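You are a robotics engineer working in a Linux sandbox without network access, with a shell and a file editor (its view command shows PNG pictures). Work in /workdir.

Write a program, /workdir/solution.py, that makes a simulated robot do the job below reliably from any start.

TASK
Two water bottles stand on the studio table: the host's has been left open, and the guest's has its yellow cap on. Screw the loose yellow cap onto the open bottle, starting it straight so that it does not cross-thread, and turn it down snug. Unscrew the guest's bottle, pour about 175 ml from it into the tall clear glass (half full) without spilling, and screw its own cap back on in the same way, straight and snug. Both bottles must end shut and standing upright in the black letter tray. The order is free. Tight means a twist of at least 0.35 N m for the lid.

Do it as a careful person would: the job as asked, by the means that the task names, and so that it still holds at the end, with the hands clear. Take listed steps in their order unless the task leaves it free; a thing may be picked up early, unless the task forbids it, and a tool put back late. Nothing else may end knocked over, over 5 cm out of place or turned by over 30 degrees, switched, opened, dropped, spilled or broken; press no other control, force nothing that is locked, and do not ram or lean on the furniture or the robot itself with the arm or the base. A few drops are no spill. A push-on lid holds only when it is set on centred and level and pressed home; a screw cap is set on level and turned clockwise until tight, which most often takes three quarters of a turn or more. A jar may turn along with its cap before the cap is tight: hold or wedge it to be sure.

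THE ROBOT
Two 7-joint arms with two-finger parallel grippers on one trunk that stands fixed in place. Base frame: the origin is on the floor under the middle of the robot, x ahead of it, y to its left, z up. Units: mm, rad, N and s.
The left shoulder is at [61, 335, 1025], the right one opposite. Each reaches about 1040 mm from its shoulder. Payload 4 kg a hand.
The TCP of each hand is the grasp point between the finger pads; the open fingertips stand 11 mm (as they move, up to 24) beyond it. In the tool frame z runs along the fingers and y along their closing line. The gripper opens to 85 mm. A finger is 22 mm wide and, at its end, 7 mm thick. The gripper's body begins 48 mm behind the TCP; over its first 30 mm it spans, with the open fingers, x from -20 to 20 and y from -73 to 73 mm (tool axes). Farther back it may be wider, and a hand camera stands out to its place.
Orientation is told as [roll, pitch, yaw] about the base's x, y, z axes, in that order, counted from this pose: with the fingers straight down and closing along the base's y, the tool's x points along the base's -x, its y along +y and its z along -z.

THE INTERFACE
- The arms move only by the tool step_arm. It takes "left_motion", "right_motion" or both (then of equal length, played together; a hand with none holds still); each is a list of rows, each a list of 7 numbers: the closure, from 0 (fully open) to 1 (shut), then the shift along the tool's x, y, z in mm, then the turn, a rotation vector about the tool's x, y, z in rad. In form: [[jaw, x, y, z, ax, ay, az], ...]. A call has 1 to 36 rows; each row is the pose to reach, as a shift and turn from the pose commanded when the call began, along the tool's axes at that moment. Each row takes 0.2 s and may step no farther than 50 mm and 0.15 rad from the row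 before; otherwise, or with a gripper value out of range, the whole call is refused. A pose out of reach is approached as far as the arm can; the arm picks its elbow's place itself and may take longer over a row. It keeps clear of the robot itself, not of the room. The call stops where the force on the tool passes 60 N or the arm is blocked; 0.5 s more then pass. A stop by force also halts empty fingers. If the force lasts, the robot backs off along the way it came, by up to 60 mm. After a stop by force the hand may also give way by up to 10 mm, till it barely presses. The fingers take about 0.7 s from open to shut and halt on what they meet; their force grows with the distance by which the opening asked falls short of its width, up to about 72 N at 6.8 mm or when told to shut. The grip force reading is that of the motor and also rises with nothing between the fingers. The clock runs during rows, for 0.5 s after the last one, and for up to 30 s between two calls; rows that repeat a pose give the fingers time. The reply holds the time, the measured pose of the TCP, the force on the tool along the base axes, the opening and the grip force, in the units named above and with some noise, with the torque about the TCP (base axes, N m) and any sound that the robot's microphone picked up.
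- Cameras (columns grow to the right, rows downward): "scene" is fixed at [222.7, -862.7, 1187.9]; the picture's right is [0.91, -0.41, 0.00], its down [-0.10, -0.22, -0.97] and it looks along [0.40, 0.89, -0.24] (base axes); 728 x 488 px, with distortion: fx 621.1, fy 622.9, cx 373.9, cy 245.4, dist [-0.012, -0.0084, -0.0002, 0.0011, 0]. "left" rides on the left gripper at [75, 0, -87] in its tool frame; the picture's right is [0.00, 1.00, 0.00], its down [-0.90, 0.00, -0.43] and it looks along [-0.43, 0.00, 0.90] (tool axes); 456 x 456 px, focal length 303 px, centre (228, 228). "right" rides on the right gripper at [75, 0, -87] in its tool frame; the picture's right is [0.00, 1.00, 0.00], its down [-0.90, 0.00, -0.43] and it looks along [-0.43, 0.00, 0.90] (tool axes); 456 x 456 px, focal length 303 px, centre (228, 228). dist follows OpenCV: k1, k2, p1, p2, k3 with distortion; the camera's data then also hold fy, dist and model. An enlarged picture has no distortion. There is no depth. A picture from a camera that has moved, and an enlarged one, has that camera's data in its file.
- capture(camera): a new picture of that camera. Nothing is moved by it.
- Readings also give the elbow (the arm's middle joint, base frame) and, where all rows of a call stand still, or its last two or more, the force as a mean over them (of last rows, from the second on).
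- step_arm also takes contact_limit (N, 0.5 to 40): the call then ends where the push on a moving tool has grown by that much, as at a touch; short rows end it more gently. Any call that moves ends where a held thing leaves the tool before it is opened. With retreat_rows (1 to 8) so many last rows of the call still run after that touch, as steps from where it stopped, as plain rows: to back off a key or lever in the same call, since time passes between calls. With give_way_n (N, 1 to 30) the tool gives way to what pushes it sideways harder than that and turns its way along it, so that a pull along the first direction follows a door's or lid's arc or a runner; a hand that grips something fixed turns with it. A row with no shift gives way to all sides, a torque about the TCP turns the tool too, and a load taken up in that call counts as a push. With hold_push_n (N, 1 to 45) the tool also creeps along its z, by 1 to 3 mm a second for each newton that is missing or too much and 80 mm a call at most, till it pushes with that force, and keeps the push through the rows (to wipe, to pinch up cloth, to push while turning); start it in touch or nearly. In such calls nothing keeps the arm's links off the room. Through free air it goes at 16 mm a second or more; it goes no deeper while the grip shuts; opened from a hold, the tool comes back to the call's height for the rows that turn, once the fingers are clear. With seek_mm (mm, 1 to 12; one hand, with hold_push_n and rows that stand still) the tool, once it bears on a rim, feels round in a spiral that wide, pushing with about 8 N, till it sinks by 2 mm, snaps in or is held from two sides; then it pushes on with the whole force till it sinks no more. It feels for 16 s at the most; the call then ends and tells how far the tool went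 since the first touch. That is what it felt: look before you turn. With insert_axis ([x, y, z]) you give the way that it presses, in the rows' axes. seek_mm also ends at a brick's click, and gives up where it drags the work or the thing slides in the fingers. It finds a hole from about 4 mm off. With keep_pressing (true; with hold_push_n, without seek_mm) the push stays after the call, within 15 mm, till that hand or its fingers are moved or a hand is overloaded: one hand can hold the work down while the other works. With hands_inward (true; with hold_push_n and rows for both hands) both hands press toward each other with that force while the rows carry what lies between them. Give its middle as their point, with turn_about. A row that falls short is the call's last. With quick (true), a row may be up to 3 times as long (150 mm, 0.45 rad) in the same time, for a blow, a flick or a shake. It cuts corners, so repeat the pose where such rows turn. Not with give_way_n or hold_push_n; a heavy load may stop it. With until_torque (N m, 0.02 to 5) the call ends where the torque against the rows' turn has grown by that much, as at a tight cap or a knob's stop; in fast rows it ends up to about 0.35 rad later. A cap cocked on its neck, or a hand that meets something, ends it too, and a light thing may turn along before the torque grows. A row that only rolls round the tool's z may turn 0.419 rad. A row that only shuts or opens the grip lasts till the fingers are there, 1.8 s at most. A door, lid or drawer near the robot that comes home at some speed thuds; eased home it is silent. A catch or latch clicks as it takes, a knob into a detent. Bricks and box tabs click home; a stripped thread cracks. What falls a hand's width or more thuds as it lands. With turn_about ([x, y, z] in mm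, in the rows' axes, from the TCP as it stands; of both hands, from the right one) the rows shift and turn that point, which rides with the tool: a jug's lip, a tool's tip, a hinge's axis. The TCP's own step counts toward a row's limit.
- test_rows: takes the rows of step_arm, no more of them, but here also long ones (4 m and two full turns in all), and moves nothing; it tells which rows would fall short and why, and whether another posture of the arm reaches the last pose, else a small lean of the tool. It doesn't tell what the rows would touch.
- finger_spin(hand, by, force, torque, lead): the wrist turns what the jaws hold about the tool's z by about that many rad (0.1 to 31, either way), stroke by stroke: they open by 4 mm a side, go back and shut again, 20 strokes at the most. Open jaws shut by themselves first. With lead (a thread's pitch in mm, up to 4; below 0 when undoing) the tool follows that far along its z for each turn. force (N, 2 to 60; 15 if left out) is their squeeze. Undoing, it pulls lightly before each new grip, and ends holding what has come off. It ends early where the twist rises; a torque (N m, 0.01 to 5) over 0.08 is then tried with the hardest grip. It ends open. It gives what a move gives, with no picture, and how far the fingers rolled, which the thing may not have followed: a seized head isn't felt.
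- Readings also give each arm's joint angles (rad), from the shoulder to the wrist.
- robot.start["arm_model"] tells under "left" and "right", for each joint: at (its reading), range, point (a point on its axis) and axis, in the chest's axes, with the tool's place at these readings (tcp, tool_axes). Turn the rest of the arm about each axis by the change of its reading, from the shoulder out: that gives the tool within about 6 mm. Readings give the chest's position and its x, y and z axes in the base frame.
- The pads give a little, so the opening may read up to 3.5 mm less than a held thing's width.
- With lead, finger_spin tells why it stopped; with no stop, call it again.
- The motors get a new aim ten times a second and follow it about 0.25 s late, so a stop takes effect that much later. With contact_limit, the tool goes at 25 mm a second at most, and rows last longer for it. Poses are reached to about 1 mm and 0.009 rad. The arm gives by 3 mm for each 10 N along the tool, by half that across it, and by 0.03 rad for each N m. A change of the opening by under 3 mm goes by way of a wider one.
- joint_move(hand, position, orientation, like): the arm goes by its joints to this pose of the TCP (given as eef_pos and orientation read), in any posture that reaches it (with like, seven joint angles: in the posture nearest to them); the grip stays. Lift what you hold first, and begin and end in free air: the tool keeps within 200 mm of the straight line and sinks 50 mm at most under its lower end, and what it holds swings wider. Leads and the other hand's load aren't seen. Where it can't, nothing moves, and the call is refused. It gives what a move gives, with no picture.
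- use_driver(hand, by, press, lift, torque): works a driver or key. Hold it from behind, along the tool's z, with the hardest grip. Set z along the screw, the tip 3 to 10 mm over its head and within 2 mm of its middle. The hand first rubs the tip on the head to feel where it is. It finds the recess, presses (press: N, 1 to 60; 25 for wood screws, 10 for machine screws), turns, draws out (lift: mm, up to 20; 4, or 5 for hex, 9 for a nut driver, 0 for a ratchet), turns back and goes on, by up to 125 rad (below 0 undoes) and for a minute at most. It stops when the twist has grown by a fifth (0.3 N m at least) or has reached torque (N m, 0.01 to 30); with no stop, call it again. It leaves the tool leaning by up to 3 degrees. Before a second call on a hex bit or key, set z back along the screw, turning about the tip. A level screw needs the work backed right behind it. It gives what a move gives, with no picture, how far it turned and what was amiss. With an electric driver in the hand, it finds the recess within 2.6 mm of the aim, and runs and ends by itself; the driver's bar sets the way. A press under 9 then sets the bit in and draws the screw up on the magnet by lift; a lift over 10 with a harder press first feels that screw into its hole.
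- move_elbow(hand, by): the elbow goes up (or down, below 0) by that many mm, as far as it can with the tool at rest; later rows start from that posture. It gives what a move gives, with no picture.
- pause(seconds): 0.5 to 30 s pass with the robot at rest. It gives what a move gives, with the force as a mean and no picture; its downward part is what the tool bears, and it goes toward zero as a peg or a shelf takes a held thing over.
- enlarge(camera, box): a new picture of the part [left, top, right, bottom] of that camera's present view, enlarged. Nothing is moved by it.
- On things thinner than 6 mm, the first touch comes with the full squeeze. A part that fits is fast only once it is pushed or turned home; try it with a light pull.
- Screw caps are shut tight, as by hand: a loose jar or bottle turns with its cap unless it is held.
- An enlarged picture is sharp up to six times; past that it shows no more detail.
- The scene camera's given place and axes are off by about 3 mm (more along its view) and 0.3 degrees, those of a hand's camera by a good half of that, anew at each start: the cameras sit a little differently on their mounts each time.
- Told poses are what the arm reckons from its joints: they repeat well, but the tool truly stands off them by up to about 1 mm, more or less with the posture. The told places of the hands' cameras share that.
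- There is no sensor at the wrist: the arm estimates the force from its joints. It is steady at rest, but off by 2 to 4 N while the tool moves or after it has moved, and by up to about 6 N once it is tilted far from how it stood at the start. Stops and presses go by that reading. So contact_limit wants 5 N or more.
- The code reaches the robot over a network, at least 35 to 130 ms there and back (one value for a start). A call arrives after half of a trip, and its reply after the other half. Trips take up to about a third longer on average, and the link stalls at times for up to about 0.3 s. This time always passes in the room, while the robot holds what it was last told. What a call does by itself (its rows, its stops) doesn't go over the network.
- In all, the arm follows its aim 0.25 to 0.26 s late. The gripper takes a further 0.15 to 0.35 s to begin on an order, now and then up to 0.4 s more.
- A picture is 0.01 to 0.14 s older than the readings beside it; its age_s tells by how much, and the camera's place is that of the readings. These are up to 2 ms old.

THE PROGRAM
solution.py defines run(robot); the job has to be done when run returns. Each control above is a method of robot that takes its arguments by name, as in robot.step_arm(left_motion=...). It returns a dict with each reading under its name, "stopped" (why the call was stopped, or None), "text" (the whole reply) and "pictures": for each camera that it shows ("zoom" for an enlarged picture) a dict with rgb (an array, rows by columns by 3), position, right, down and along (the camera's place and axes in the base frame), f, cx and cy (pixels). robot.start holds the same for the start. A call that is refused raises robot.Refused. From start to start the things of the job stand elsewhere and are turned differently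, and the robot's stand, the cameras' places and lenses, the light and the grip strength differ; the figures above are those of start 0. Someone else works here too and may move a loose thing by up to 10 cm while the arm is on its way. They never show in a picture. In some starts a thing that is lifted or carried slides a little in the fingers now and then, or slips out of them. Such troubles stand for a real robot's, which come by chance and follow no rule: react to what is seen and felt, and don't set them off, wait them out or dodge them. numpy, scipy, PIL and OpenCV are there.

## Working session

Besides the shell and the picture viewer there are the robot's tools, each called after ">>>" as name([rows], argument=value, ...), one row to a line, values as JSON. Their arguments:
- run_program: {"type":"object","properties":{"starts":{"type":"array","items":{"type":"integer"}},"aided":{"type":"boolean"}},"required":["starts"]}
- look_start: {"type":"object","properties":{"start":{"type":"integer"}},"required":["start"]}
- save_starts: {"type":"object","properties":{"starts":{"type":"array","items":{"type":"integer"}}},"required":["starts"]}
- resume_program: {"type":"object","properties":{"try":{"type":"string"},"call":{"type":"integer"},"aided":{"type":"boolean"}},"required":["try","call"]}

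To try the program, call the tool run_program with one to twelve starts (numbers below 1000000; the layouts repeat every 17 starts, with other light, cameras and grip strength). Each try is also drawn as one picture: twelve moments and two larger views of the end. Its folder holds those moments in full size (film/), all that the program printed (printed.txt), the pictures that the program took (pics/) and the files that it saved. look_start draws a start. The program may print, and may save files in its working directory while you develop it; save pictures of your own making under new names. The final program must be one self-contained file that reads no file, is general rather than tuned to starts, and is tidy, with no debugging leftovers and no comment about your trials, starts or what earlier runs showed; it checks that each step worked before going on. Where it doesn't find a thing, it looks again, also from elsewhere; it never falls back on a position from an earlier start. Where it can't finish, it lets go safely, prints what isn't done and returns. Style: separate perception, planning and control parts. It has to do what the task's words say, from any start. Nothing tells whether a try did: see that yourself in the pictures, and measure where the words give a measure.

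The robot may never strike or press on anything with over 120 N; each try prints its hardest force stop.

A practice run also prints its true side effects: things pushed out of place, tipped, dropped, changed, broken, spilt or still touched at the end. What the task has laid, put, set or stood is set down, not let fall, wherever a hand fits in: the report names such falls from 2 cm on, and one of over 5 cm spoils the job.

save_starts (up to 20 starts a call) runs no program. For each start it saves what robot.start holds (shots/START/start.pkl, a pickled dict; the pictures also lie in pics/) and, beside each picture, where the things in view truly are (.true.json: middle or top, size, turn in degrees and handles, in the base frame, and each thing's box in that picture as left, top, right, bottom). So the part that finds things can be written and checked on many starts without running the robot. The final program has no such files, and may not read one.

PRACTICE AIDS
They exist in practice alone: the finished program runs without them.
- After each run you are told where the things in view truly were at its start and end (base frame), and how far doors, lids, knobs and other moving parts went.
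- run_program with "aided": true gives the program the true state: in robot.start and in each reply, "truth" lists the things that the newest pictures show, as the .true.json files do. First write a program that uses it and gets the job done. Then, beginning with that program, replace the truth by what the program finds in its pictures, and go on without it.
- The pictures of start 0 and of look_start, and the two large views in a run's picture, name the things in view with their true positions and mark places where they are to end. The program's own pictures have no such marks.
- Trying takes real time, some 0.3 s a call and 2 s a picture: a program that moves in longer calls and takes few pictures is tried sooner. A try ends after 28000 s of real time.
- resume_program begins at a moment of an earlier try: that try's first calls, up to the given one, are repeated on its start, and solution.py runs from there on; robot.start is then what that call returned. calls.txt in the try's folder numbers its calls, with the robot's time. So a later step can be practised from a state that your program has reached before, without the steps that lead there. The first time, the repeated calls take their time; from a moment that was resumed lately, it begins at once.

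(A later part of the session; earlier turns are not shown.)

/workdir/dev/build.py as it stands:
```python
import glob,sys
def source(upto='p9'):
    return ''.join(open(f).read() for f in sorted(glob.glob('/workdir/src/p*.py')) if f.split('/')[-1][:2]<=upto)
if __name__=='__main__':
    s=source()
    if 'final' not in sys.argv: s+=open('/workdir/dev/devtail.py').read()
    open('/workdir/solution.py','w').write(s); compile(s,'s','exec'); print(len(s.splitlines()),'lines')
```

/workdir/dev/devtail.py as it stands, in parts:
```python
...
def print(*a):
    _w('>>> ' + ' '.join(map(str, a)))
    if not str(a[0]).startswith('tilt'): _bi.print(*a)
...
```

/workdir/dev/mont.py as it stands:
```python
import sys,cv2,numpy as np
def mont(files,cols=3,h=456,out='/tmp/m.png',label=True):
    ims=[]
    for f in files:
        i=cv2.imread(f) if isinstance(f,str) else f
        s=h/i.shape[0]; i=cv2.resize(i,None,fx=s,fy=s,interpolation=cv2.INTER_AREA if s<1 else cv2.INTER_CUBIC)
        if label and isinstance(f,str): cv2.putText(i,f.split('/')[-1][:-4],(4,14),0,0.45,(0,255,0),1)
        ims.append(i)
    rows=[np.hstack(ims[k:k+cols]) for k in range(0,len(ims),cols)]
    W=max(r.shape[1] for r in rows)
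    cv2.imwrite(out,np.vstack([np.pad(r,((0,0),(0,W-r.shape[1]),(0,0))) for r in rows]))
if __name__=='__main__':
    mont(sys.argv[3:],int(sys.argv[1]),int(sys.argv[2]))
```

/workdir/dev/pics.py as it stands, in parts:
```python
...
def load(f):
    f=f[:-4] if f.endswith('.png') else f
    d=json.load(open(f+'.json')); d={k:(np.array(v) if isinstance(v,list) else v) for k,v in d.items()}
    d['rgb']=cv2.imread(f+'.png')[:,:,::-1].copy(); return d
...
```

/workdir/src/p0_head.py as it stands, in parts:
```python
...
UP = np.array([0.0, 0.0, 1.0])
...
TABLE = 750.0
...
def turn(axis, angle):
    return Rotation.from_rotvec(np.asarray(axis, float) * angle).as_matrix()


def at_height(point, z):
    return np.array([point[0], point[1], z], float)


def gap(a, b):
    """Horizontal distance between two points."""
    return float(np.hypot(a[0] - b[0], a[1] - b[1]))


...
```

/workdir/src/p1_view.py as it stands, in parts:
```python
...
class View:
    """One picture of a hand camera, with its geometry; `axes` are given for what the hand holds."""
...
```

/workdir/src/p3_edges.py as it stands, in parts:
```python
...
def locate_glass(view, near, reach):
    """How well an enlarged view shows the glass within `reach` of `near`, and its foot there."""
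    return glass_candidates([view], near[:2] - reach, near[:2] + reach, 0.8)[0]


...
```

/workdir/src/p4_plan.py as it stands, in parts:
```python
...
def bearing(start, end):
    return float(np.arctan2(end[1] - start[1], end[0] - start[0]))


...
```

>>> run_program(starts=[3999,4000,4001,4002,4003,4004,4005,4006,4007,4008,4009,4010])

```text
start 3999: the program ran to its end; ended at 485 s after 282 calls; force stops 0; side effects: none; picture: runs/027_start3999/film.png
truly, at the start (base frame, mm): water bottle middle [603.0, -262.0, 856.0], turned 63.0 degrees; letter tray middle [570.0, 0.0, 782.0], turned 0.0 degrees; water bottle middle [536.0, 241.0, 856.0], turned 132.0 degrees; tall glass middle [678.0, 453.0, 825.0], turned 158.0 degrees; lid middle [536.0, 241.0, 960.0], turned 132.0 degrees; lid middle [500.0, -270.0, 756.0], turned -90.0 degrees; host boom swivel middle [764.0, -187.0, 847.0], turned to -0.0 degrees (shut 0.0, open 40.0)
truly, at the end (base frame, mm): water bottle middle [592.0, -102.0, 860.0], turned 80.0 degrees; letter tray middle [569.0, -1.0, 782.0], turned 0.0 degrees; water bottle middle [515.0, 46.0, 860.0], turned 123.0 degrees; tall glass middle [678.0, 453.0, 825.0], turned 158.0 degrees
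truly, parts that move: host boom swivel turns from 0 (shut) to 40 (open) degrees: -0 at the start, -0 to -0 on the way, -0 at the end; dial turns from 0 (shut) to 355 (open) degrees: 0 at the start, 0 to 0 on the way, 0 at the end; guest boom swivel turns from 0 (shut) to 40 (open) degrees: -0 at the start, -0 to -0 on the way, -0 at the end; guest fader slides from 0 (shut) to 60 (open) mm: 60 at the start, 60 to 60 on the way, 60 at the end; guest mute button slides from 0 (shut) to 2 (open) mm: -0 at the start, -0 to -0 on the way, -0 at the end; host boom arm turns from 0 (shut) to 45 (open) degrees: -0 at the start, -0 to -0 on the way, -0 at the end; guest gain knob turns from 0 (shut) to 270 (open) degrees: 135 at the start, 135 to 135 on the way, 135 at the end
The host's bottle is shut: 273 degrees, 0.65 N m.
The glass holds about 178 ml, judged by its water line.
The guest's bottle is shut: 260 degrees, 0.51 N m.
The job is done.

start 4000: the program ran to its end; ended at 478 s after 287 calls; force stops 0; side effects: none; picture: runs/027_start4000/film.png
truly, at the start (base frame, mm): water bottle middle [499.0, -348.0, 856.0], turned 90.0 degrees; letter tray middle [470.0, -50.0, 782.0], turned 0.0 degrees; water bottle middle [431.0, 191.0, 856.0], turned -111.0 degrees; tall glass middle [491.0, 319.0, 825.0], turned -110.0 degrees; lid middle [431.0, 191.0, 960.0], turned -111.0 degrees; guest boom swivel middle [654.0, 121.0, 847.0], turned to -0.0 degrees (shut 0.0, open 40.0); lid middle [400.0, -320.0, 756.0], turned -90.0 degrees; host boom swivel middle [664.0, -237.0, 847.0], turned to -0.0 degrees (shut 0.0, open 40.0); sticky notes middle [680.0, 235.0, 755.0], turned -84.0 degrees
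truly, at the end (base frame, mm): water bottle middle [516.0, -147.0, 860.0], turned 115.0 degrees; letter tray middle [470.0, -50.0, 782.0], turned 0.0 degrees; water bottle middle [444.0, 2.0, 860.0], turned -119.0 degrees; tall glass middle [491.0, 319.0, 825.0], turned -110.0 degrees; lid middle [516.0, -147.0, 964.0], turned 166.0 degrees
truly, parts that move: guest boom swivel turns from 0 (shut) to 40 (open) degrees: -0 at the start, -0 to -0 on the way, -0 at the end; host boom swivel turns from 0 (shut) to 40 (open) degrees: -0 at the start, -0 to -0 on the way, -0 at the end; dial turns from 0 (shut) to 355 (open) degrees: 0 at the start, 0 to 0 on the way, 0 at the end; guest fader slides from 0 (shut) to 60 (open) mm: 60 at the start, 60 to 60 on the way, 60 at the end; host fader slides from 0 (shut) to 60 (open) mm: 60 at the start, 60 to 60 on the way, 60 at the end; host mute button slides from 0 (shut) to 2 (open) mm: -0 at the start, -0 to -0 on the way, -0 at the end; guest mute button slides from 0 (shut) to 2 (open) mm: -0 at the start, -0 to -0 on the way, -0 at the end; guest gain knob turns from 0 (shut) to 270 (open) degrees: 135 at the start, 135 to 135 on the way, 135 at the end
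The host's bottle is shut: 272 degrees, 0.57 N m.
The glass holds about 179 ml, judged by its water line.
The guest's bottle is shut: 264 degrees, 0.60 N m.
The job is done.

start 4001: the program ran to its end; ended at 506 s after 283 calls; force stops 0; side effects: none; picture: runs/027_start4001/film.png
truly, at the start (base frame, mm): water bottle middle [591.0, -337.0, 856.0], turned -105.0 degrees; letter tray middle [520.0, -50.0, 782.0], turned 0.0 degrees; water bottle middle [637.0, 196.0, 856.0], turned -14.0 degrees; tall glass middle [476.0, 216.0, 825.0], turned 24.0 degrees; lid middle [637.0, 196.0, 960.0], turned -14.0 degrees; lid middle [450.0, -320.0, 756.0], turned -90.0 degrees; host boom swivel middle [714.0, -237.0, 847.0], turned to -0.0 degrees (shut 0.0, open 40.0)
truly, at the end (base frame, mm): water bottle middle [571.0, -149.0, 860.0], turned -90.0 degrees; letter tray middle [520.0, -50.0, 782.0], turned 0.0 degrees; water bottle middle [469.0, -44.0, 860.0], turned -13.0 degrees; tall glass middle [476.0, 216.0, 825.0], turned 24.0 degrees; lid middle [571.0, -149.0, 964.0], turned 165.0 degrees; lid middle [469.0, -44.0, 964.0], turned 23.0 degrees
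truly, parts that move: host boom swivel turns from 0 (shut) to 40 (open) degrees: -0 at the start, -0 to -0 on the way, -0 at the end; guest boom swivel turns from 0 (shut) to 40 (open) degrees: -0 at the start, -0 to -0 on the way, -0 at the end; guest fader slides from 0 (shut) to 60 (open) mm: 60 at the start, 60 to 60 on the way, 60 at the end; guest mute button slides from 0 (shut) to 2 (open) mm: -0 at the start, -0 to -0 on the way, -0 at the end; guest gain knob turns from 0 (shut) to 270 (open) degrees: 135 at the start, 135 to 135 on the way, 135 at the end; host boom arm turns from 0 (shut) to 45 (open) degrees: -0 at the start, -0 to -0 on the way, -0 at the end; guest boom arm turns from 0 (shut) to 45 (open) degrees: -0 at the start, -0 to -0 on the way, -0 at the end; dial turns from 0 (shut) to 355 (open) degrees: 0 at the start, 0 to 0 on the way, 0 at the end
The host's bottle is shut: 272 degrees, 0.71 N m.
The glass holds about 183 ml, judged by its water line.
The guest's bottle is shut: 257 degrees, 0.51 N m.
The job is done.

start 4002: the program ran to its end; ended at 490 s after 285 calls; force stops 0; side effects: none; picture: runs/027_start4002/film.png
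truly, at the start (base frame, mm): water bottle middle [639.0, -307.0, 856.0], turned -177.0 degrees; letter tray middle [540.0, 50.0, 782.0], turned -5.0 degrees; water bottle middle [660.0, 288.0, 856.0], turned 96.0 degrees; tall glass middle [507.0, 399.0, 825.0], turned -76.0 degrees; lid middle [660.0, 288.0, 960.0], turned 96.0 degrees; guest boom swivel middle [754.0, 171.0, 847.0], turned to -0.0 degrees (shut 0.0, open 40.0)
truly, at the end (base frame, mm): water bottle middle [582.0, -51.0, 860.0], turned 166.0 degrees; letter tray middle [540.0, 50.0, 782.0], turned -5.0 degrees; water bottle middle [495.0, 80.0, 860.0], turned 94.0 degrees; tall glass middle [507.0, 399.0, 825.0], turned -76.0 degrees
truly, parts that move: guest boom swivel turns from 0 (shut) to 40 (open) degrees: -0 at the start, -0 to -0 on the way, -0 at the end; dial turns from 0 (shut) to 355 (open) degrees: 0 at the start, 0 to 0 on the way, 0 at the end; host boom swivel turns from 0 (shut) to 40 (open) degrees: -0 at the start, -0 to -0 on the way, -0 at the end; host boom arm turns from 0 (shut) to 45 (open) degrees: -0 at the start, -0 to -0 on the way, -0 at the end; guest gain knob turns from 0 (shut) to 270 (open) degrees: 135 at the start, 135 to 135 on the way, 135 at the end; host gain knob turns from 0 (shut) to 270 (open) degrees: 135 at the start, 135 to 135 on the way, 135 at the end; guest boom arm turns from 0 (shut) to 45 (open) degrees: -0 at the start, -0 to -0 on the way, -0 at the end
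The host's bottle is shut: 272 degrees, 0.54 N m.
The guest's bottle has slid by 6.8 mm.
The glass holds about 173 ml, judged by its water line.
The guest's cap has slid by 3.3 mm.
The guest's bottle is shut: 260 degrees, 0.56 N m.
The job is done.

start 4003: the program ran to its end; ended at 512 s after 281 calls; force stops 0; side effects: none; picture: runs/027_start4003/film.png
truly, at the start (base frame, mm): water bottle middle [571.0, -360.0, 856.0], turned -159.0 degrees; letter tray middle [520.0, -50.0, 782.0], turned 0.0 degrees; water bottle middle [611.0, 234.0, 856.0], turned 161.0 degrees; tall glass middle [593.0, 439.0, 825.0], turned 179.0 degrees; lid middle [611.0, 234.0, 960.0], turned 161.0 degrees; lid middle [450.0, -320.0, 756.0], turned -90.0 degrees; host boom swivel middle [714.0, -237.0, 847.0], turned to -0.0 degrees (shut 0.0, open 40.0)
truly, at the end (base frame, mm): water bottle middle [569.0, -150.0, 860.0], turned -141.0 degrees; letter tray middle [520.0, -50.0, 782.0], turned 0.0 degrees; water bottle middle [518.0, 22.0, 860.0], turned 156.0 degrees; tall glass middle [593.0, 439.0, 825.0], turned 179.0 degrees; lid middle [569.0, -150.0, 964.0], turned 166.0 degrees
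truly, parts that move: host boom swivel turns from 0 (shut) to 40 (open) degrees: -0 at the start, -0 to -0 on the way, -0 at the end; dial turns from 0 (shut) to 355 (open) degrees: 0 at the start, 0 to 0 on the way, 0 at the end; guest fader slides from 0 (shut) to 60 (open) mm: 60 at the start, 60 to 60 on the way, 60 at the end; guest mute button slides from 0 (shut) to 2 (open) mm: -0 at the start, -0 to -0 on the way, -0 at the end; guest gain knob turns from 0 (shut) to 270 (open) degrees: 135 at the start, 135 to 135 on the way, 135 at the end; guest boom swivel turns from 0 (shut) to 40 (open) degrees: -0 at the start, -0 to -0 on the way, -0 at the end; host boom arm turns from 0 (shut) to 45 (open) degrees: -0 at the start, -0 to -0 on the way, -0 at the end; guest boom arm turns from 0 (shut) to 45 (open) degrees: -0 at the start, -0 to -0 on the way, -0 at the end
The host's bottle is shut: 271 degrees, 0.71 N m.
The glass holds about 174 ml, judged by its water line.
The guest's cap has slid by 0.7 mm.
The guest's bottle is shut: 260 degrees, 0.52 N m.
The job is done.

start 4004: the program ran to its end; ended at 512 s after 283 calls; force stops 0; side effects: none; picture: runs/027_start4004/film.png
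truly, at the start (base frame, mm): water bottle middle [601.0, -321.0, 856.0], turned -114.0 degrees; letter tray middle [570.0, 0.0, 782.0], turned 0.0 degrees; water bottle middle [573.0, 272.0, 856.0], turned 62.0 degrees; tall glass middle [563.0, 483.0, 825.0], turned 25.0 degrees; lid middle [573.0, 272.0, 960.0], turned 62.0 degrees
truly, at the end (base frame, mm): water bottle middle [595.0, -97.0, 860.0], turned -92.0 degrees; letter tray middle [570.0, 0.0, 782.0], turned 0.0 degrees; water bottle middle [520.0, 50.0, 860.0], turned 63.0 degrees; tall glass middle [563.0, 483.0, 825.0], turned 25.0 degrees
truly, parts that move: dial turns from 0 (shut) to 355 (open) degrees: 0 at the start, 0 to 0 on the way, 0 at the end; host boom swivel turns from 0 (shut) to 40 (open) degrees: -0 at the start, -0 to -0 on the way, -0 at the end; guest fader slides from 0 (shut) to 60 (open) mm: 60 at the start, 60 to 60 on the way, 60 at the end; guest mute button slides from 0 (shut) to 2 (open) mm: -0 at the start, -0 to -0 on the way, -0 at the end; guest gain knob turns from 0 (shut) to 270 (open) degrees: 135 at the start, 135 to 135 on the way, 135 at the end; host fader slides from 0 (shut) to 60 (open) mm: 60 at the start, 60 to 60 on the way, 60 at the end; guest boom swivel turns from 0 (shut) to 40 (open) degrees: -0 at the start, -0 to -0 on the way, -0 at the end; host boom arm turns from 0 (shut) to 45 (open) degrees: -0 at the start, -0 to -0 on the way, -0 at the end
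The host's bottle is shut: 272 degrees, 0.74 N m.
The guest's bottle has slid by 4.9 mm.
The glass holds about 185 ml, judged by its water line.
The guest's bottle has slid by 5.0 mm.
The guest's bottle has slid by 5.8 mm.
The guest's bottle is shut: 260 degrees, 0.56 N m.
The job is done.

start 4005: the program ran to its end; ended at 501 s after 289 calls; force stops 0; side effects: none; picture: runs/027_start4005/film.png
truly, at the start (base frame, mm): water bottle middle [549.0, -305.0, 856.0], turned -131.0 degrees; letter tray middle [520.0, -50.0, 782.0], turned 0.0 degrees; water bottle middle [516.0, 206.0, 856.0], turned -6.0 degrees; tall glass middle [572.0, 373.0, 825.0], turned -115.0 degrees; lid middle [516.0, 206.0, 960.0], turned -6.0 degrees
truly, at the end (base frame, mm): water bottle middle [568.0, -150.0, 860.0], turned -111.0 degrees; letter tray middle [520.0, -50.0, 782.0], turned 0.0 degrees; water bottle middle [518.0, 25.0, 860.0], turned -3.0 degrees; tall glass middle [572.0, 373.0, 825.0], turned -115.0 degrees; lid middle [568.0, -150.0, 964.0], turned 166.0 degrees
truly, parts that move: dial turns from 0 (shut) to 355 (open) degrees: 0 at the start, 0 to 0 on the way, 0 at the end; guest boom swivel turns from 0 (shut) to 40 (open) degrees: -0 at the start, -0 to -0 on the way, -0 at the end; host boom swivel turns from 0 (shut) to 40 (open) degrees: -0 at the start, -0 to -0 on the way, -0 at the end; guest fader slides from 0 (shut) to 60 (open) mm: 60 at the start, 60 to 60 on the way, 60 at the end; guest mute button slides from 0 (shut) to 2 (open) mm: -0 at the start, -0 to -0 on the way, -0 at the end; guest gain knob turns from 0 (shut) to 270 (open) degrees: 135 at the start, 135 to 135 on the way, 135 at the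 end; host boom arm turns from 0 (shut) to 45 (open) degrees: -0 at the start, -0 to -0 on the way, -0 at the end; guest boom arm turns from 0 (shut) to 45 (open) degrees: -0 at the start, -0 to -0 on the way, -0 at the end
The host's bottle is shut: 271 degrees, 0.65 N m.
The glass holds about 179 ml, judged by its water line.
The guest's cap has slid by 14.1 mm.
The guest's bottle is shut: 263 degrees, 0.68 N m.
The job is done.

start 4006: the program ran to its end; ended at 524 s after 302 calls; force stops 0; side effects: none; picture: runs/027_start4006/film.png
truly, at the start (base frame, mm): water bottle middle [625.0, -310.0, 856.0], turned 73.0 degrees; letter tray middle [570.0, 0.0, 782.0], turned 0.0 degrees; water bottle middle [517.0, 254.0, 856.0], turned -165.0 degrees; tall glass middle [546.0, 535.0, 825.0], turned -112.0 degrees; lid middle [517.0, 254.0, 960.0], turned -165.0 degrees; lid middle [500.0, -270.0, 756.0], turned -90.0 degrees
truly, at the end (base frame, mm): water bottle middle [593.0, -102.0, 860.0], turned 100.0 degrees; letter tray middle [570.0, 0.0, 782.0], turned 0.0 degrees; water bottle middle [515.0, 49.0, 860.0], turned -173.0 degrees; tall glass middle [546.0, 535.0, 825.0], turned -112.0 degrees
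truly, parts that move: dial turns from 0 (shut) to 355 (open) degrees: 0 at the start, 0 to 0 on the way, 0 at the end; host boom swivel turns from 0 (shut) to 40 (open) degrees: -0 at the start, -0 to -0 on the way, -0 at the end; guest fader slides from 0 (shut) to 60 (open) mm: 60 at the start, 60 to 60 on the way, 60 at the end; guest mute button slides from 0 (shut) to 2 (open) mm: -0 at the start, -0 to -0 on the way, -0 at the end; guest gain knob turns from 0 (shut) to 270 (open) degrees: 135 at the start, 135 to 135 on the way, 135 at the end; guest boom swivel turns from 0 (shut) to 40 (open) degrees: -0 at the start, -0 to -0 on the way, -0 at the end; host boom arm turns from 0 (shut) to 45 (open) degrees: -0 at the start, -0 to -0 on the way, -0 at the end
The host's cap has slid by 3.9 mm.
The host's bottle is shut: 271 degrees, 0.61 N m.
The glass holds about 177 ml, judged by its water line.
The guest's cap has slid by 6.2 mm.
The guest's bottle is shut: 255 degrees, 0.48 N m.
The job is done.

start 4007: the program ran to its end; ended at 491 s after 274 calls; force stops 0; side effects: none; picture: runs/027_start4007/film.png
truly, at the start (base frame, mm): water bottle middle [605.0, -293.0, 856.0], turned -30.0 degrees; letter tray middle [520.0, 0.0, 782.0], turned 0.0 degrees; water bottle middle [487.0, 261.0, 856.0], turned -134.0 degrees; tall glass middle [517.0, 515.0, 825.0], turned -51.0 degrees; lid middle [487.0, 261.0, 960.0], turned -134.0 degrees; guest fader middle [540.0, -635.0, 788.0], slid to 60.0 (shut 0.0, open 60.0); music fader middle [480.0, -735.0, 788.0], slid to 0.0 (shut 0.0, open 60.0)
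truly, at the end (base frame, mm): water bottle middle [570.0, -98.0, 860.0], turned -4.0 degrees; letter tray middle [520.0, 0.0, 782.0], turned 0.0 degrees; water bottle middle [498.0, 51.0, 860.0], turned -133.0 degrees; tall glass middle [517.0, 515.0, 825.0], turned -51.0 degrees
truly, parts that move: guest fader slides from 0 (shut) to 60 (open) mm: 60 at the start, 60 to 60 on the way, 60 at the end; music fader slides from 0 (shut) to 60 (open) mm: 0 at the start, 0 to 0 on the way, 0 at the end; dial turns from 0 (shut) to 355 (open) degrees: 0 at the start, 0 to 0 on the way, 0 at the end; host boom swivel turns from 0 (shut) to 40 (open) degrees: -0 at the start, -0 to -0 on the way, -0 at the end; host boom arm turns from 0 (shut) to 45 (open) degrees: -0 at the start, -0 to -0 on the way, -0 at the end; guest mute button slides from 0 (shut) to 2 (open) mm: -0 at the start, -0 to -0 on the way, -0 at the end; guest gain knob turns from 0 (shut) to 270 (open) degrees: 135 at the start, 135 to 135 on the way, 135 at the end; guest boom swivel turns from 0 (shut) to 40 (open) degrees: -0 at the start, -0 to -0 on the way, -0 at the end
The host's bottle is shut: 272 degrees, 0.60 N m.
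The glass holds about 177 ml, judged by its water line.
The guest's cap has slid by 1.0 mm.
The guest's bottle is shut: 261 degrees, 0.58 N m.
The job is done.

start 4008: the program ran to its end; ended at 498 s after 276 calls; force stops 0; side effects: none; picture: runs/027_start4008/film.png
truly, at the start (base frame, mm): water bottle middle [533.0, -377.0, 856.0], turned 102.0 degrees; letter tray middle [520.0, -100.0, 782.0], turned 0.0 degrees; water bottle middle [612.0, 142.0, 856.0], turned 81.0 degrees; tall glass middle [474.0, 277.0, 825.0], turned 75.0 degrees; lid middle [612.0, 142.0, 960.0], turned 81.0 degrees; guest boom swivel middle [704.0, 71.0, 847.0], turned to -0.0 degrees (shut 0.0, open 40.0); lid middle [450.0, -370.0, 756.0], turned -90.0 degrees; host boom swivel middle [714.0, -287.0, 847.0], turned to -0.0 degrees (shut 0.0, open 40.0)
truly, at the end (base frame, mm): water bottle middle [563.0, -197.0, 860.0], turned 114.0 degrees; letter tray middle [520.0, -100.0, 782.0], turned 0.0 degrees; water bottle middle [517.0, -51.0, 860.0], turned 83.0 degrees; tall glass middle [474.0, 277.0, 825.0], turned 75.0 degrees; lid middle [563.0, -197.0, 964.0], turned -159.0 degrees
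truly, parts that move: guest boom swivel turns from 0 (shut) to 40 (open) degrees: -0 at the start, -0 to -0 on the way, -0 at the end; host boom swivel turns from 0 (shut) to 40 (open) degrees: -0 at the start, -0 to -0 on the way, -0 at the end; dial turns from 0 (shut) to 355 (open) degrees: 0 at the start, 0 to 0 on the way, 0 at the end; guest fader slides from 0 (shut) to 60 (open) mm: 60 at the start, 60 to 60 on the way, 60 at the end; host boom arm turns from 0 (shut) to 45 (open) degrees: -0 at the start, -0 to -0 on the way, -0 at the end; guest mute button slides from 0 (shut) to 2 (open) mm: -0 at the start, -0 to -0 on the way, -0 at the end; guest gain knob turns from 0 (shut) to 270 (open) degrees: 135 at the start, 135 to 135 on the way, 135 at the end; guest boom arm turns from 0 (shut) to 45 (open) degrees: -0 at the start, -0 to -0 on the way, -0 at the end
The host's bottle is shut: 269 degrees, 0.55 N m.
The glass holds about 185 ml, judged by its water line.
The guest's cap has slid by 1.0 mm.
The guest's bottle is shut: 258 degrees, 0.57 N m.
The job is done.

start 4009: the program ran to its end; ended at 507 s after 282 calls; force stops 0; side effects: none; picture: runs/027_start4009/film.png
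truly, at the start (base frame, mm): water bottle middle [597.0, -369.0, 856.0], turned -9.0 degrees; letter tray middle [498.0, -112.0, 782.0], turned 13.0 degrees; water bottle middle [506.0, 152.0, 856.0], turned -91.0 degrees; tall glass middle [459.0, 442.0, 825.0], turned 129.0 degrees; lid middle [506.0, 152.0, 960.0], turned -91.0 degrees
truly, at the end (base frame, mm): water bottle middle [572.0, -198.0, 860.0], turned -1.0 degrees; letter tray middle [499.0, -112.0, 782.0], turned 13.0 degrees; water bottle middle [466.0, -72.0, 860.0], turned -88.0 degrees; tall glass middle [459.0, 442.0, 825.0], turned 129.0 degrees; lid middle [466.0, -72.0, 964.0], turned -54.0 degrees; lid middle [572.0, -198.0, 964.0], turned -118.0 degrees
truly, parts that move: dial turns from 0 (shut) to 355 (open) degrees: 0 at the start, 0 to 0 on the way, 0 at the end; host boom swivel turns from 0 (shut) to 40 (open) degrees: -0 at the start, -0 to -0 on the way, -0 at the end; host boom arm turns from 0 (shut) to 45 (open) degrees: -0 at the start, -0 to -0 on the way, -0 at the end; guest boom swivel turns from 0 (shut) to 40 (open) degrees: -0 at the start, -0 to -0 on the way, -0 at the end; guest fader slides from 0 (shut) to 60 (open) mm: 60 at the start, 60 to 60 on the way, 60 at the end; guest gain knob turns from 0 (shut) to 270 (open) degrees: 135 at the start, 135 to 135 on the way, 135 at the end; guest mute button slides from 0 (shut) to 2 (open) mm: -0 at the start, -0 to -0 on the way, -0 at the end
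The host's bottle is shut: 272 degrees, 0.67 N m.
The glass has been moved.
The glass holds about 174 ml, judged by its water line.
The guest's cap has slid by 7.9 mm.
The guest's bottle is shut: 261 degrees, 0.57 N m.
The job is done.

start 4010: the program ran to its end; ended at 485 s after 276 calls; force stops 0; side effects: none; picture: runs/027_start4010/film.png
truly, at the start (base frame, mm): water bottle middle [637.0, -324.0, 856.0], turned -5.0 degrees; letter tray middle [570.0, -50.0, 782.0], turned 0.0 degrees; water bottle middle [562.0, 214.0, 856.0], turned -102.0 degrees; tall glass middle [573.0, 421.0, 825.0], turned -126.0 degrees; lid middle [562.0, 214.0, 960.0], turned -103.0 degrees; lid middle [500.0, -320.0, 756.0], turned -90.0 degrees
truly, at the end (base frame, mm): water bottle middle [622.0, -147.0, 860.0], turned 4.0 degrees; letter tray middle [570.0, -50.0, 782.0], turned 0.0 degrees; water bottle middle [550.0, 2.0, 860.0], turned -103.0 degrees; tall glass middle [573.0, 421.0, 825.0], turned -126.0 degrees
truly, parts that move: dial turns from 0 (shut) to 355 (open) degrees: 0 at the start, 0 to 0 on the way, 0 at the end; host boom swivel turns from 0 (shut) to 40 (open) degrees: -0 at the start, -0 to -0 on the way, -0 at the end; guest boom swivel turns from 0 (shut) to 40 (open) degrees: -0 at the start, -0 to -0 on the way, -0 at the end; host boom arm turns from 0 (shut) to 45 (open) degrees: -0 at the start, -0 to -0 on the way, -0 at the end; guest fader slides from 0 (shut) to 60 (open) mm: 60 at the start, 60 to 60 on the way, 60 at the end; guest gain knob turns from 0 (shut) to 270 (open) degrees: 135 at the start, 135 to 135 on the way, 135 at the end; guest mute button slides from 0 (shut) to 2 (open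) mm: -0 at the start, -0 to -0 on the way, -0 at the end
The host's bottle is shut: 272 degrees, 0.67 N m.
The glass holds about 178 ml, judged by its water line.
The guest's cap has slid by 0.9 mm.
The guest's bottle is shut: 266 degrees, 0.69 N m.
The job is done.
```

```bash
cd /workdir; cat dev/verify.py; python3 dev/verify.py runs/027_start* ; ls runs/027_start4009/pics | grep png | tr '\n' ' '
```

```text
import sys,glob,json,re,numpy as np,cv2,pics
def truth(layout):
    for f in glob.glob(f'/workdir/shots/{layout}/pics/*.true.json'):
        d=json.load(open(f))
        for t in (d if isinstance(d,list) else d.get('things',d)):
            if t['name']=='tall glass': return np.array(t['centre'])
def proj(p,P):
    l=(P-np.array(p['position']))@np.array([p['right'],p['down'],p['along']]).T
    return np.array([p['cx'],p['cy']])-0.5+p['f']*l[...,:2]/l[...,2:], l[...,2]
G=[];C=[]
for run in sys.argv[1:]:
    s=int(run.split('start')[1]); g=truth(s%17); foot=np.array([g[0],g[1],750.])
    fs=sorted(glob.glob(f'/workdir/runs/{run}/pics/*_zoom.png'),key=lambda f:int(f.split('/')[-1].split('_')[0]))
    last=None
    for f in fs:
        p=json.load(open(f[:-4]+'.json')); p=p.get('camera',p)
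        p=pics.load(f); px,d=proj(p,g)
        h,w=p['rgb'].shape[:2]
        if d>0 and np.abs(px-[w/2,h/2]).max()<0.15*w and 150<w*d/p['f']<330 and p['position'][1]<g[1]-200: last=p
    p=last; im=np.ascontiguousarray(p['rgb']).astype(np.uint8)
    a0=np.arctan2(*(np.array(p['position'])-foot)[1::-1])
    for ml,col in ((150,(255,80,80)),(175,(0,255,0)),(200,(255,80,80))):
        z=13+ml*1e3/(np.pi*29.3**2)
        for lo,hi in ((-0.15,0.15),):
            a=a0+np.linspace(lo,hi,8); P=foot+np.column_stack([29.3*np.cos(a),29.3*np.sin(a),np.full(8,z)])
            cv2.polylines(im,[np.round(proj(p,P)[0]).astype(np.int32)],False,col,1)
    a=np.linspace(0,6.3,24); P=foot+np.column_stack([31.5*np.cos(a),31.5*np.sin(a),np.full(24,150)])
    for q in proj(p,P)[0]: cv2.circle(im,tuple(np.round(q).astype(int)),1,(255,255,0),-1)
    h,w=im.shape[:2]; im=cv2.resize(im[:,int(w*.2):int(w*.8)],(264,440),interpolation=cv2.INTER_AREA)
    ml=re.search(r'about (\d+)',open(f'/workdir/runs/{run}/printed.txt').read())
    cv2.putText(im,f'{s} {ml and ml.group(1)}',(3,14),0,0.5,(0,255,0),1); G.append(im)
    C.append(np.vstack([cv2.resize(cv2.imread(f)[...,::-1],(220,220),interpolation=cv2.INTER_AREA) for f in fs[-2:]]))
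def grid(L,n,name):
    while len(L)%n: L.append(L[0]*0)
    cv2.imwrite(name,np.vstack([np.hstack(L[i:i+n]) for i in range(0,len(L),n)])[...,::-1])
grid(G,6,'/tmp/g.png'); grid(C,6,'/tmp/c.png')
000_left.png 000_right.png 000_scene.png 001_left.png 002_right.png 005_left.png 007_zoom.png 008_zoom.png 009_zoom.png 010_zoom.png 011_zoom.png 012_zoom.png 013_zoom.png 016_right.png 018_zoom.png 019_zoom.png 021_left.png 024_right.png 027_zoom.png 028_zoom.png 029_zoom.png 030_zoom.png 031_zoom.png 032_zoom.png 033_zoom.png 034_zoom.png 035_zoom.png 036_zoom.png 040_zoom.png 044_zoom.png 047_right.png 051_zoom.png 054_zoom.png 059_zoom.png 061_zoom.png 064_right.png 067_zoom.png 073_zoom.png 078_zoom.png 084_zoom.png 085_zoom.png 089_zoom.png 090_zoom.png 097_zoom.png 101_zoom.png 105_zoom.png 108_zoom.png 116_zoom.png 117_zoom.png 119_zoom.png 138_zoom.png 144_right.png 148_zoom.png 152_zoom.png 156_zoom.png 160_zoom.png 162_zoom.png 166_right.png 168_zoom.png 176_zoom.png 180_zoom.png 184_zoom.png 188_zoom.png 194_zoom.png 206_zoom.png 209_zoom.png 213_zoom.png 217_zoom.png 221_zoom.png 223_zoom.png 226_zoom.png 227_zoom.png 231_zoom.png 234_zoom.png 240_zoom.png 241_zoom.png 246_zoom.png 247_zoom.png 251_zoom.png 259_zoom.png 260_right.png 264_zoom.png 270_zoom.png 274_zoom.png 282_zoom.png 283_zoom.png 285_zoom.png 312_zoom.png 319_right.png 321_zoom.png 322_zoom.png Traceback (most recent call last):
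  File "/workdir/dev/verify.py", line 20, in <module>
    p=last; im=np.ascontiguousarray(p['rgb']).astype(np.uint8)
                                    ~^^^^^^^
TypeError: 'NoneType' object is not subscriptable
```

```bash
cd /workdir/dev; python3 verify.py $(cd ../runs; ls -d 027_start*); P=../runs/027_start4009/pics; python3 mont.py 4 456 $P/176_zoom.png $P/223_zoom.png $P/226_zoom.png $P/227_zoom.png $P/231_zoom.png $P/234_zoom.png $P/241_zoom.png $P/251_zoom.png
```

```text
(no output)
```

View /tmp/g.png

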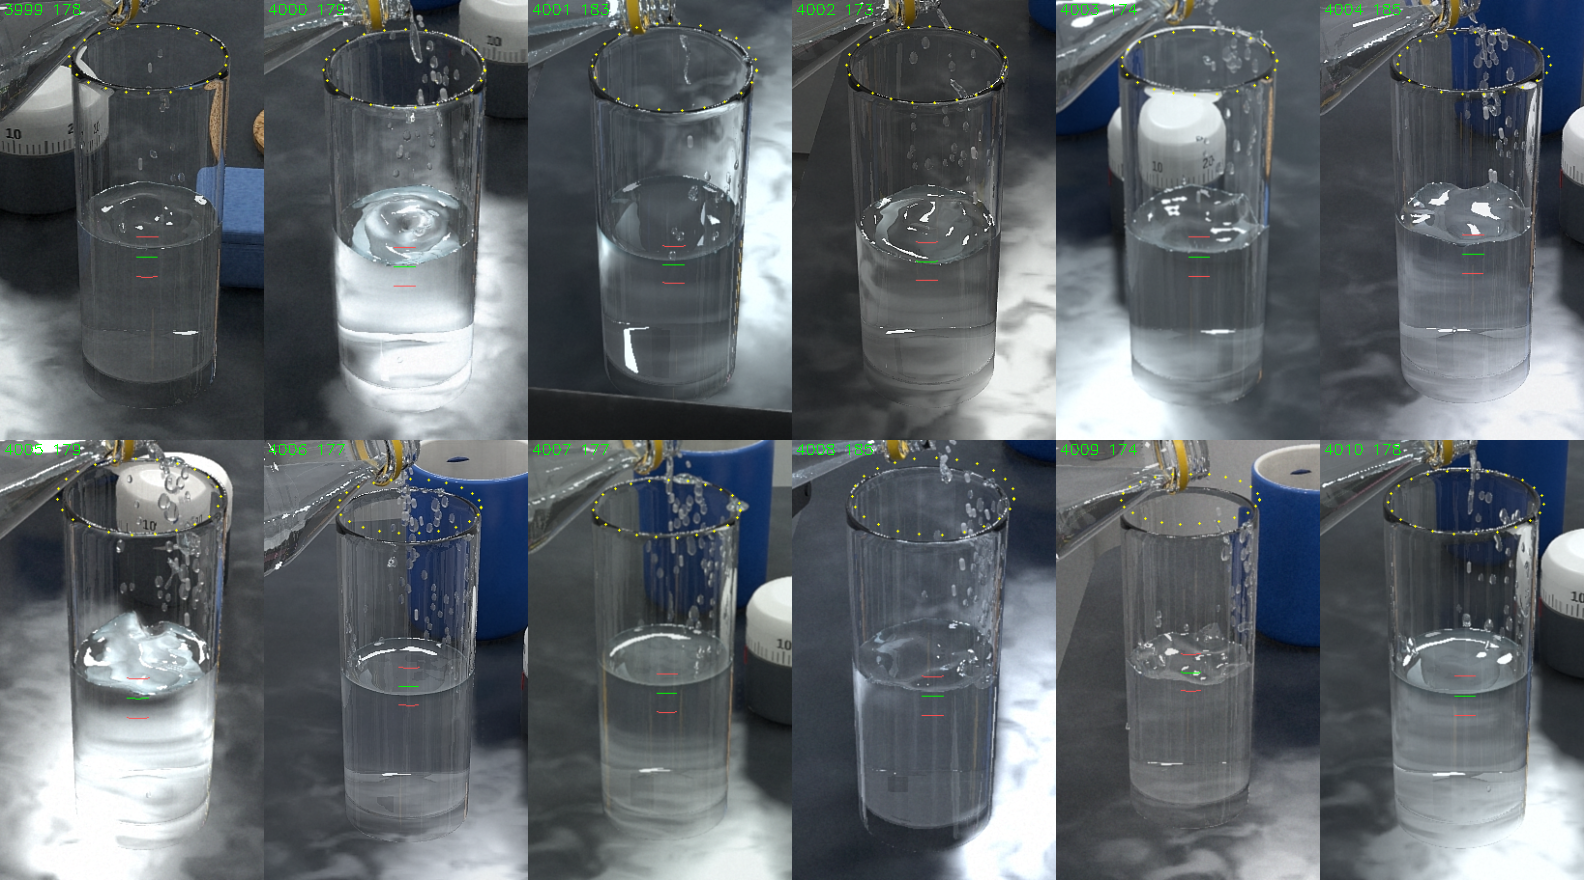

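View /tmp/c.png

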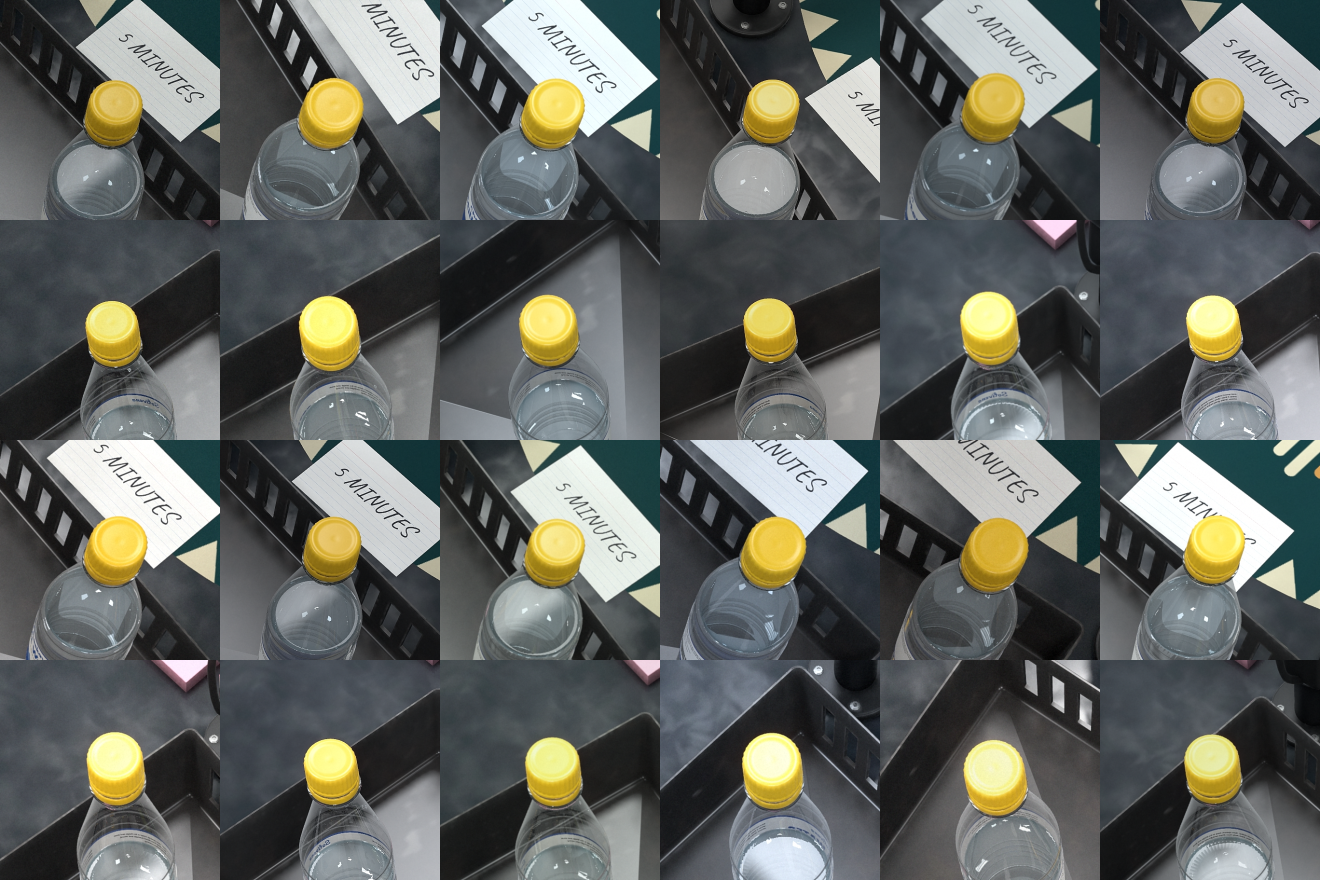

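View /tmp/m.png

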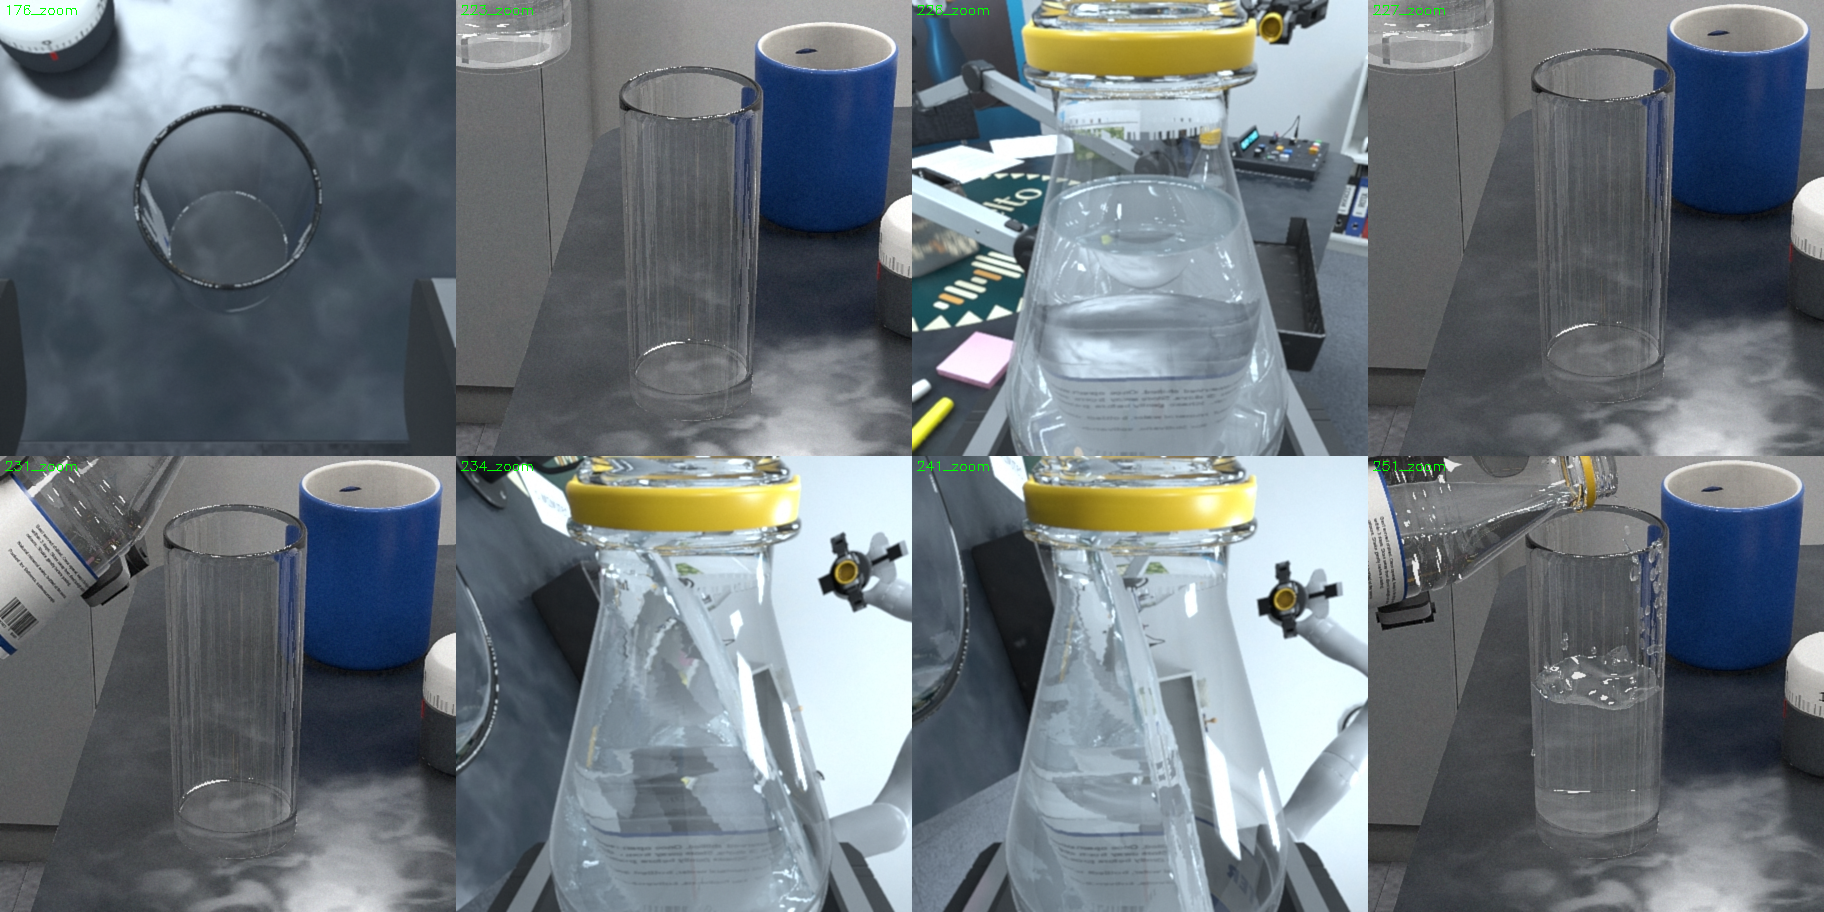

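```bash
cd /workdir/dev; cat > t_w1.py <<'EOF'
import build,pics,glob,sys,json,re
exec(build.source('p6'))
np.set_printoptions(precision=1,suppress=True,linewidth=200)
def truth(layout):
    for f in glob.glob(f'/workdir/shots/{layout}/pics/*.true.json'):
        d=json.load(open(f))
        for t in (d if isinstance(d,list) else d.get('things',d)):
            if t['name']=='tall glass': return at_height(np.array(t['centre']),TABLE)
rows=[]
for run in sorted(glob.glob('/workdir/runs/02[01267]_start*')):
    s=int(run.split('start')[1]); g=truth(s%17); seen=[]; tops=[]
    for f in sorted(glob.glob(run+'/pics/*_zoom.json')):
        j=json.load(open(f)); A=np.array([j[k] for k in('right','down','along')]); l=A@(g+75*UP-j['position'])
        px=np.array([j['cx'],j['cy']])+j['f']*l[:2]/l[2]
        if l[2]>0 and np.abs(px-228).max()<70 and 150<456*l[2]/j['f']<330:
            if j['position'][1]<g[1]-200 and abs(j['position'][2]-1200)<60 and j['along'][1]>0.5 and len(seen)<2:
                sc,foot=locate_glass(View(pics.load(f[:-5])),g,25); seen.append((foot,sc,np.array(j['position'])))
            elif j['along'][2]<-0.9: tops.append(f)
    if not seen: continue
    sc,top=locate_glass(View(pics.load(tops[-1][:-5])),g,25) if tops else (0,g)
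    foot,sc,eye=seen[0]; R=turn(UP,bearing(eye,g)); e=(foot-g)@R
    rows.append([*e[:2],gap(seen[0][0],seen[-1][0]),gap(top,g)]); print(s,e[:2],round(sc,2),round(gap(eye,g)),round(rows[-1][2],1),round(rows[-1][3],1))
rows=np.array(rows); print(len(rows),rows.mean(0),rows.std(0),np.abs(rows).max(0))
EOF
python3 t_w1.py
```

```text
1003 [-1.8  0.3] 0.68 579 0.0 2.3
1004 [4.9 3.8] 0.74 698 0.8 2.4
1005 [ 4.7 -1.1] 0.55 617 0.8 2.8
1006 [ 4.5 -1.2] 0.63 497 1.1 3.3
1007 [4.4 3.7] 0.6 672 0.8 0.6
1008 [-2.6  0.4] 0.67 583 0.8 4.2
1009 [ 5.  -3.6] 0.66 528 1.1 4.0
1010 [0.1 2.6] 0.56 588 3.3 3.4
1011 [6.2 0.2] 0.75 683 0.8 5.7
1012 [-3.  -4.4] 0.65 713 0.0 4.2
1013 [1.5 2.6] 0.69 618 1.1 2.8
1014 [ 3.7 -0.9] 0.66 764 0.0 4.0
1015 [0.6 0.1] 0.63 745 1.6 0.6
1016 [1.7 2.4] 0.59 601 2.4 2.8
1017 [6.3 1.3] 0.64 765 2.5 2.3
1018 [-5.9 -0.9] 0.64 697 1.1 1.9
1019 [-5.3 -3.4] 0.64 741 0.0 3.7
1020 [-5.7  3.5] 0.65 579 1.1 2.6
2001 [8.1 2.7] 0.66 739 0.8 2.8
2002 [-1.5  2.8] 0.62 594 2.4 1.7
2003 [9.6 2.6] 0.63 791 0.8 4.0
2004 [-0.3 -1.4] 0.68 697 0.0 2.3
2006 [-0.2  1.8] 0.68 574 0.8 5.2
2007 [ 2.8 -2.4] 0.7 700 0.8 3.2
2008 [ 5.6 -2.7] 0.5 621 0.0 3.8
2009 [-0.1  1. ] 0.65 495 1.1 0.6
2010 [1.3 1.1] 0.57 676 1.1 2.7
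2011 [1.6 1.7] 0.69 586 2.9 2.8
2012 [-1.8  0.4] 0.7 530 1.1 2.3
3001 [-0.8  1.9] 0.66 709 1.1 2.1
3002 [-5.7  3.5] 0.66 618 0.0 2.4
3003 [5.5 1.4] 0.62 759 0.0 4.2
3004 [-2.7 -1.2] 0.64 743 4.0 4.5
3005 [-7.9 -3.8] 0.61 598 0.8 1.9
3006 [ 7.9 -8.5] 0.67 795 0.8 1.4
3007 [-1.1 -0.5] 0.69 699 0.8 1.5
3008 [-6.4  2.4] 0.68 688 1.6 2.1
3009 [-4.1  2.7] 0.65 575 0.8 1.4
3010 [ 5.4 -0.3] 0.74 701 0.0 1.8
3011 [ 0.7 -2.2] 0.57 618 0.0 3.5
3012 [-4.   1.5] 0.61 497 0.8 4.4
3999 [ 4.7 -1.9] 0.56 677 0.8 4.3
4000 [-1.1 -1.3] 0.69 583 0.8 2.8
4001 [-1.7  1.2] 0.67 522 0.8 3.4
4002 [-1.2 -2.1] 0.59 592 0.8 2.4
4003 [3. 1.] 0.71 690 0.0 2.8
4004 [1.6 2.5] 0.65 706 0.0 3.0
4005 [-0.3 -2.2] 0.68 614 1.6 1.7
4006 [-9.1 -0.7] 0.63 760 0.8 5.5
4007 [0.6 0.1] 0.67 739 0.0 4.6
4008 [-5.4  4. ] 0.6 599 2.4 1.2
4009 [-15.5  -0.1] 0.59 793 1.1 3.9
4010 [-0.8  1.9] 0.68 694 1.1 3.5
53 [0.1 0.2 1.  2.9] [4.8 2.5 0.9 1.2] [15.5  8.5  4.   5.7]
```

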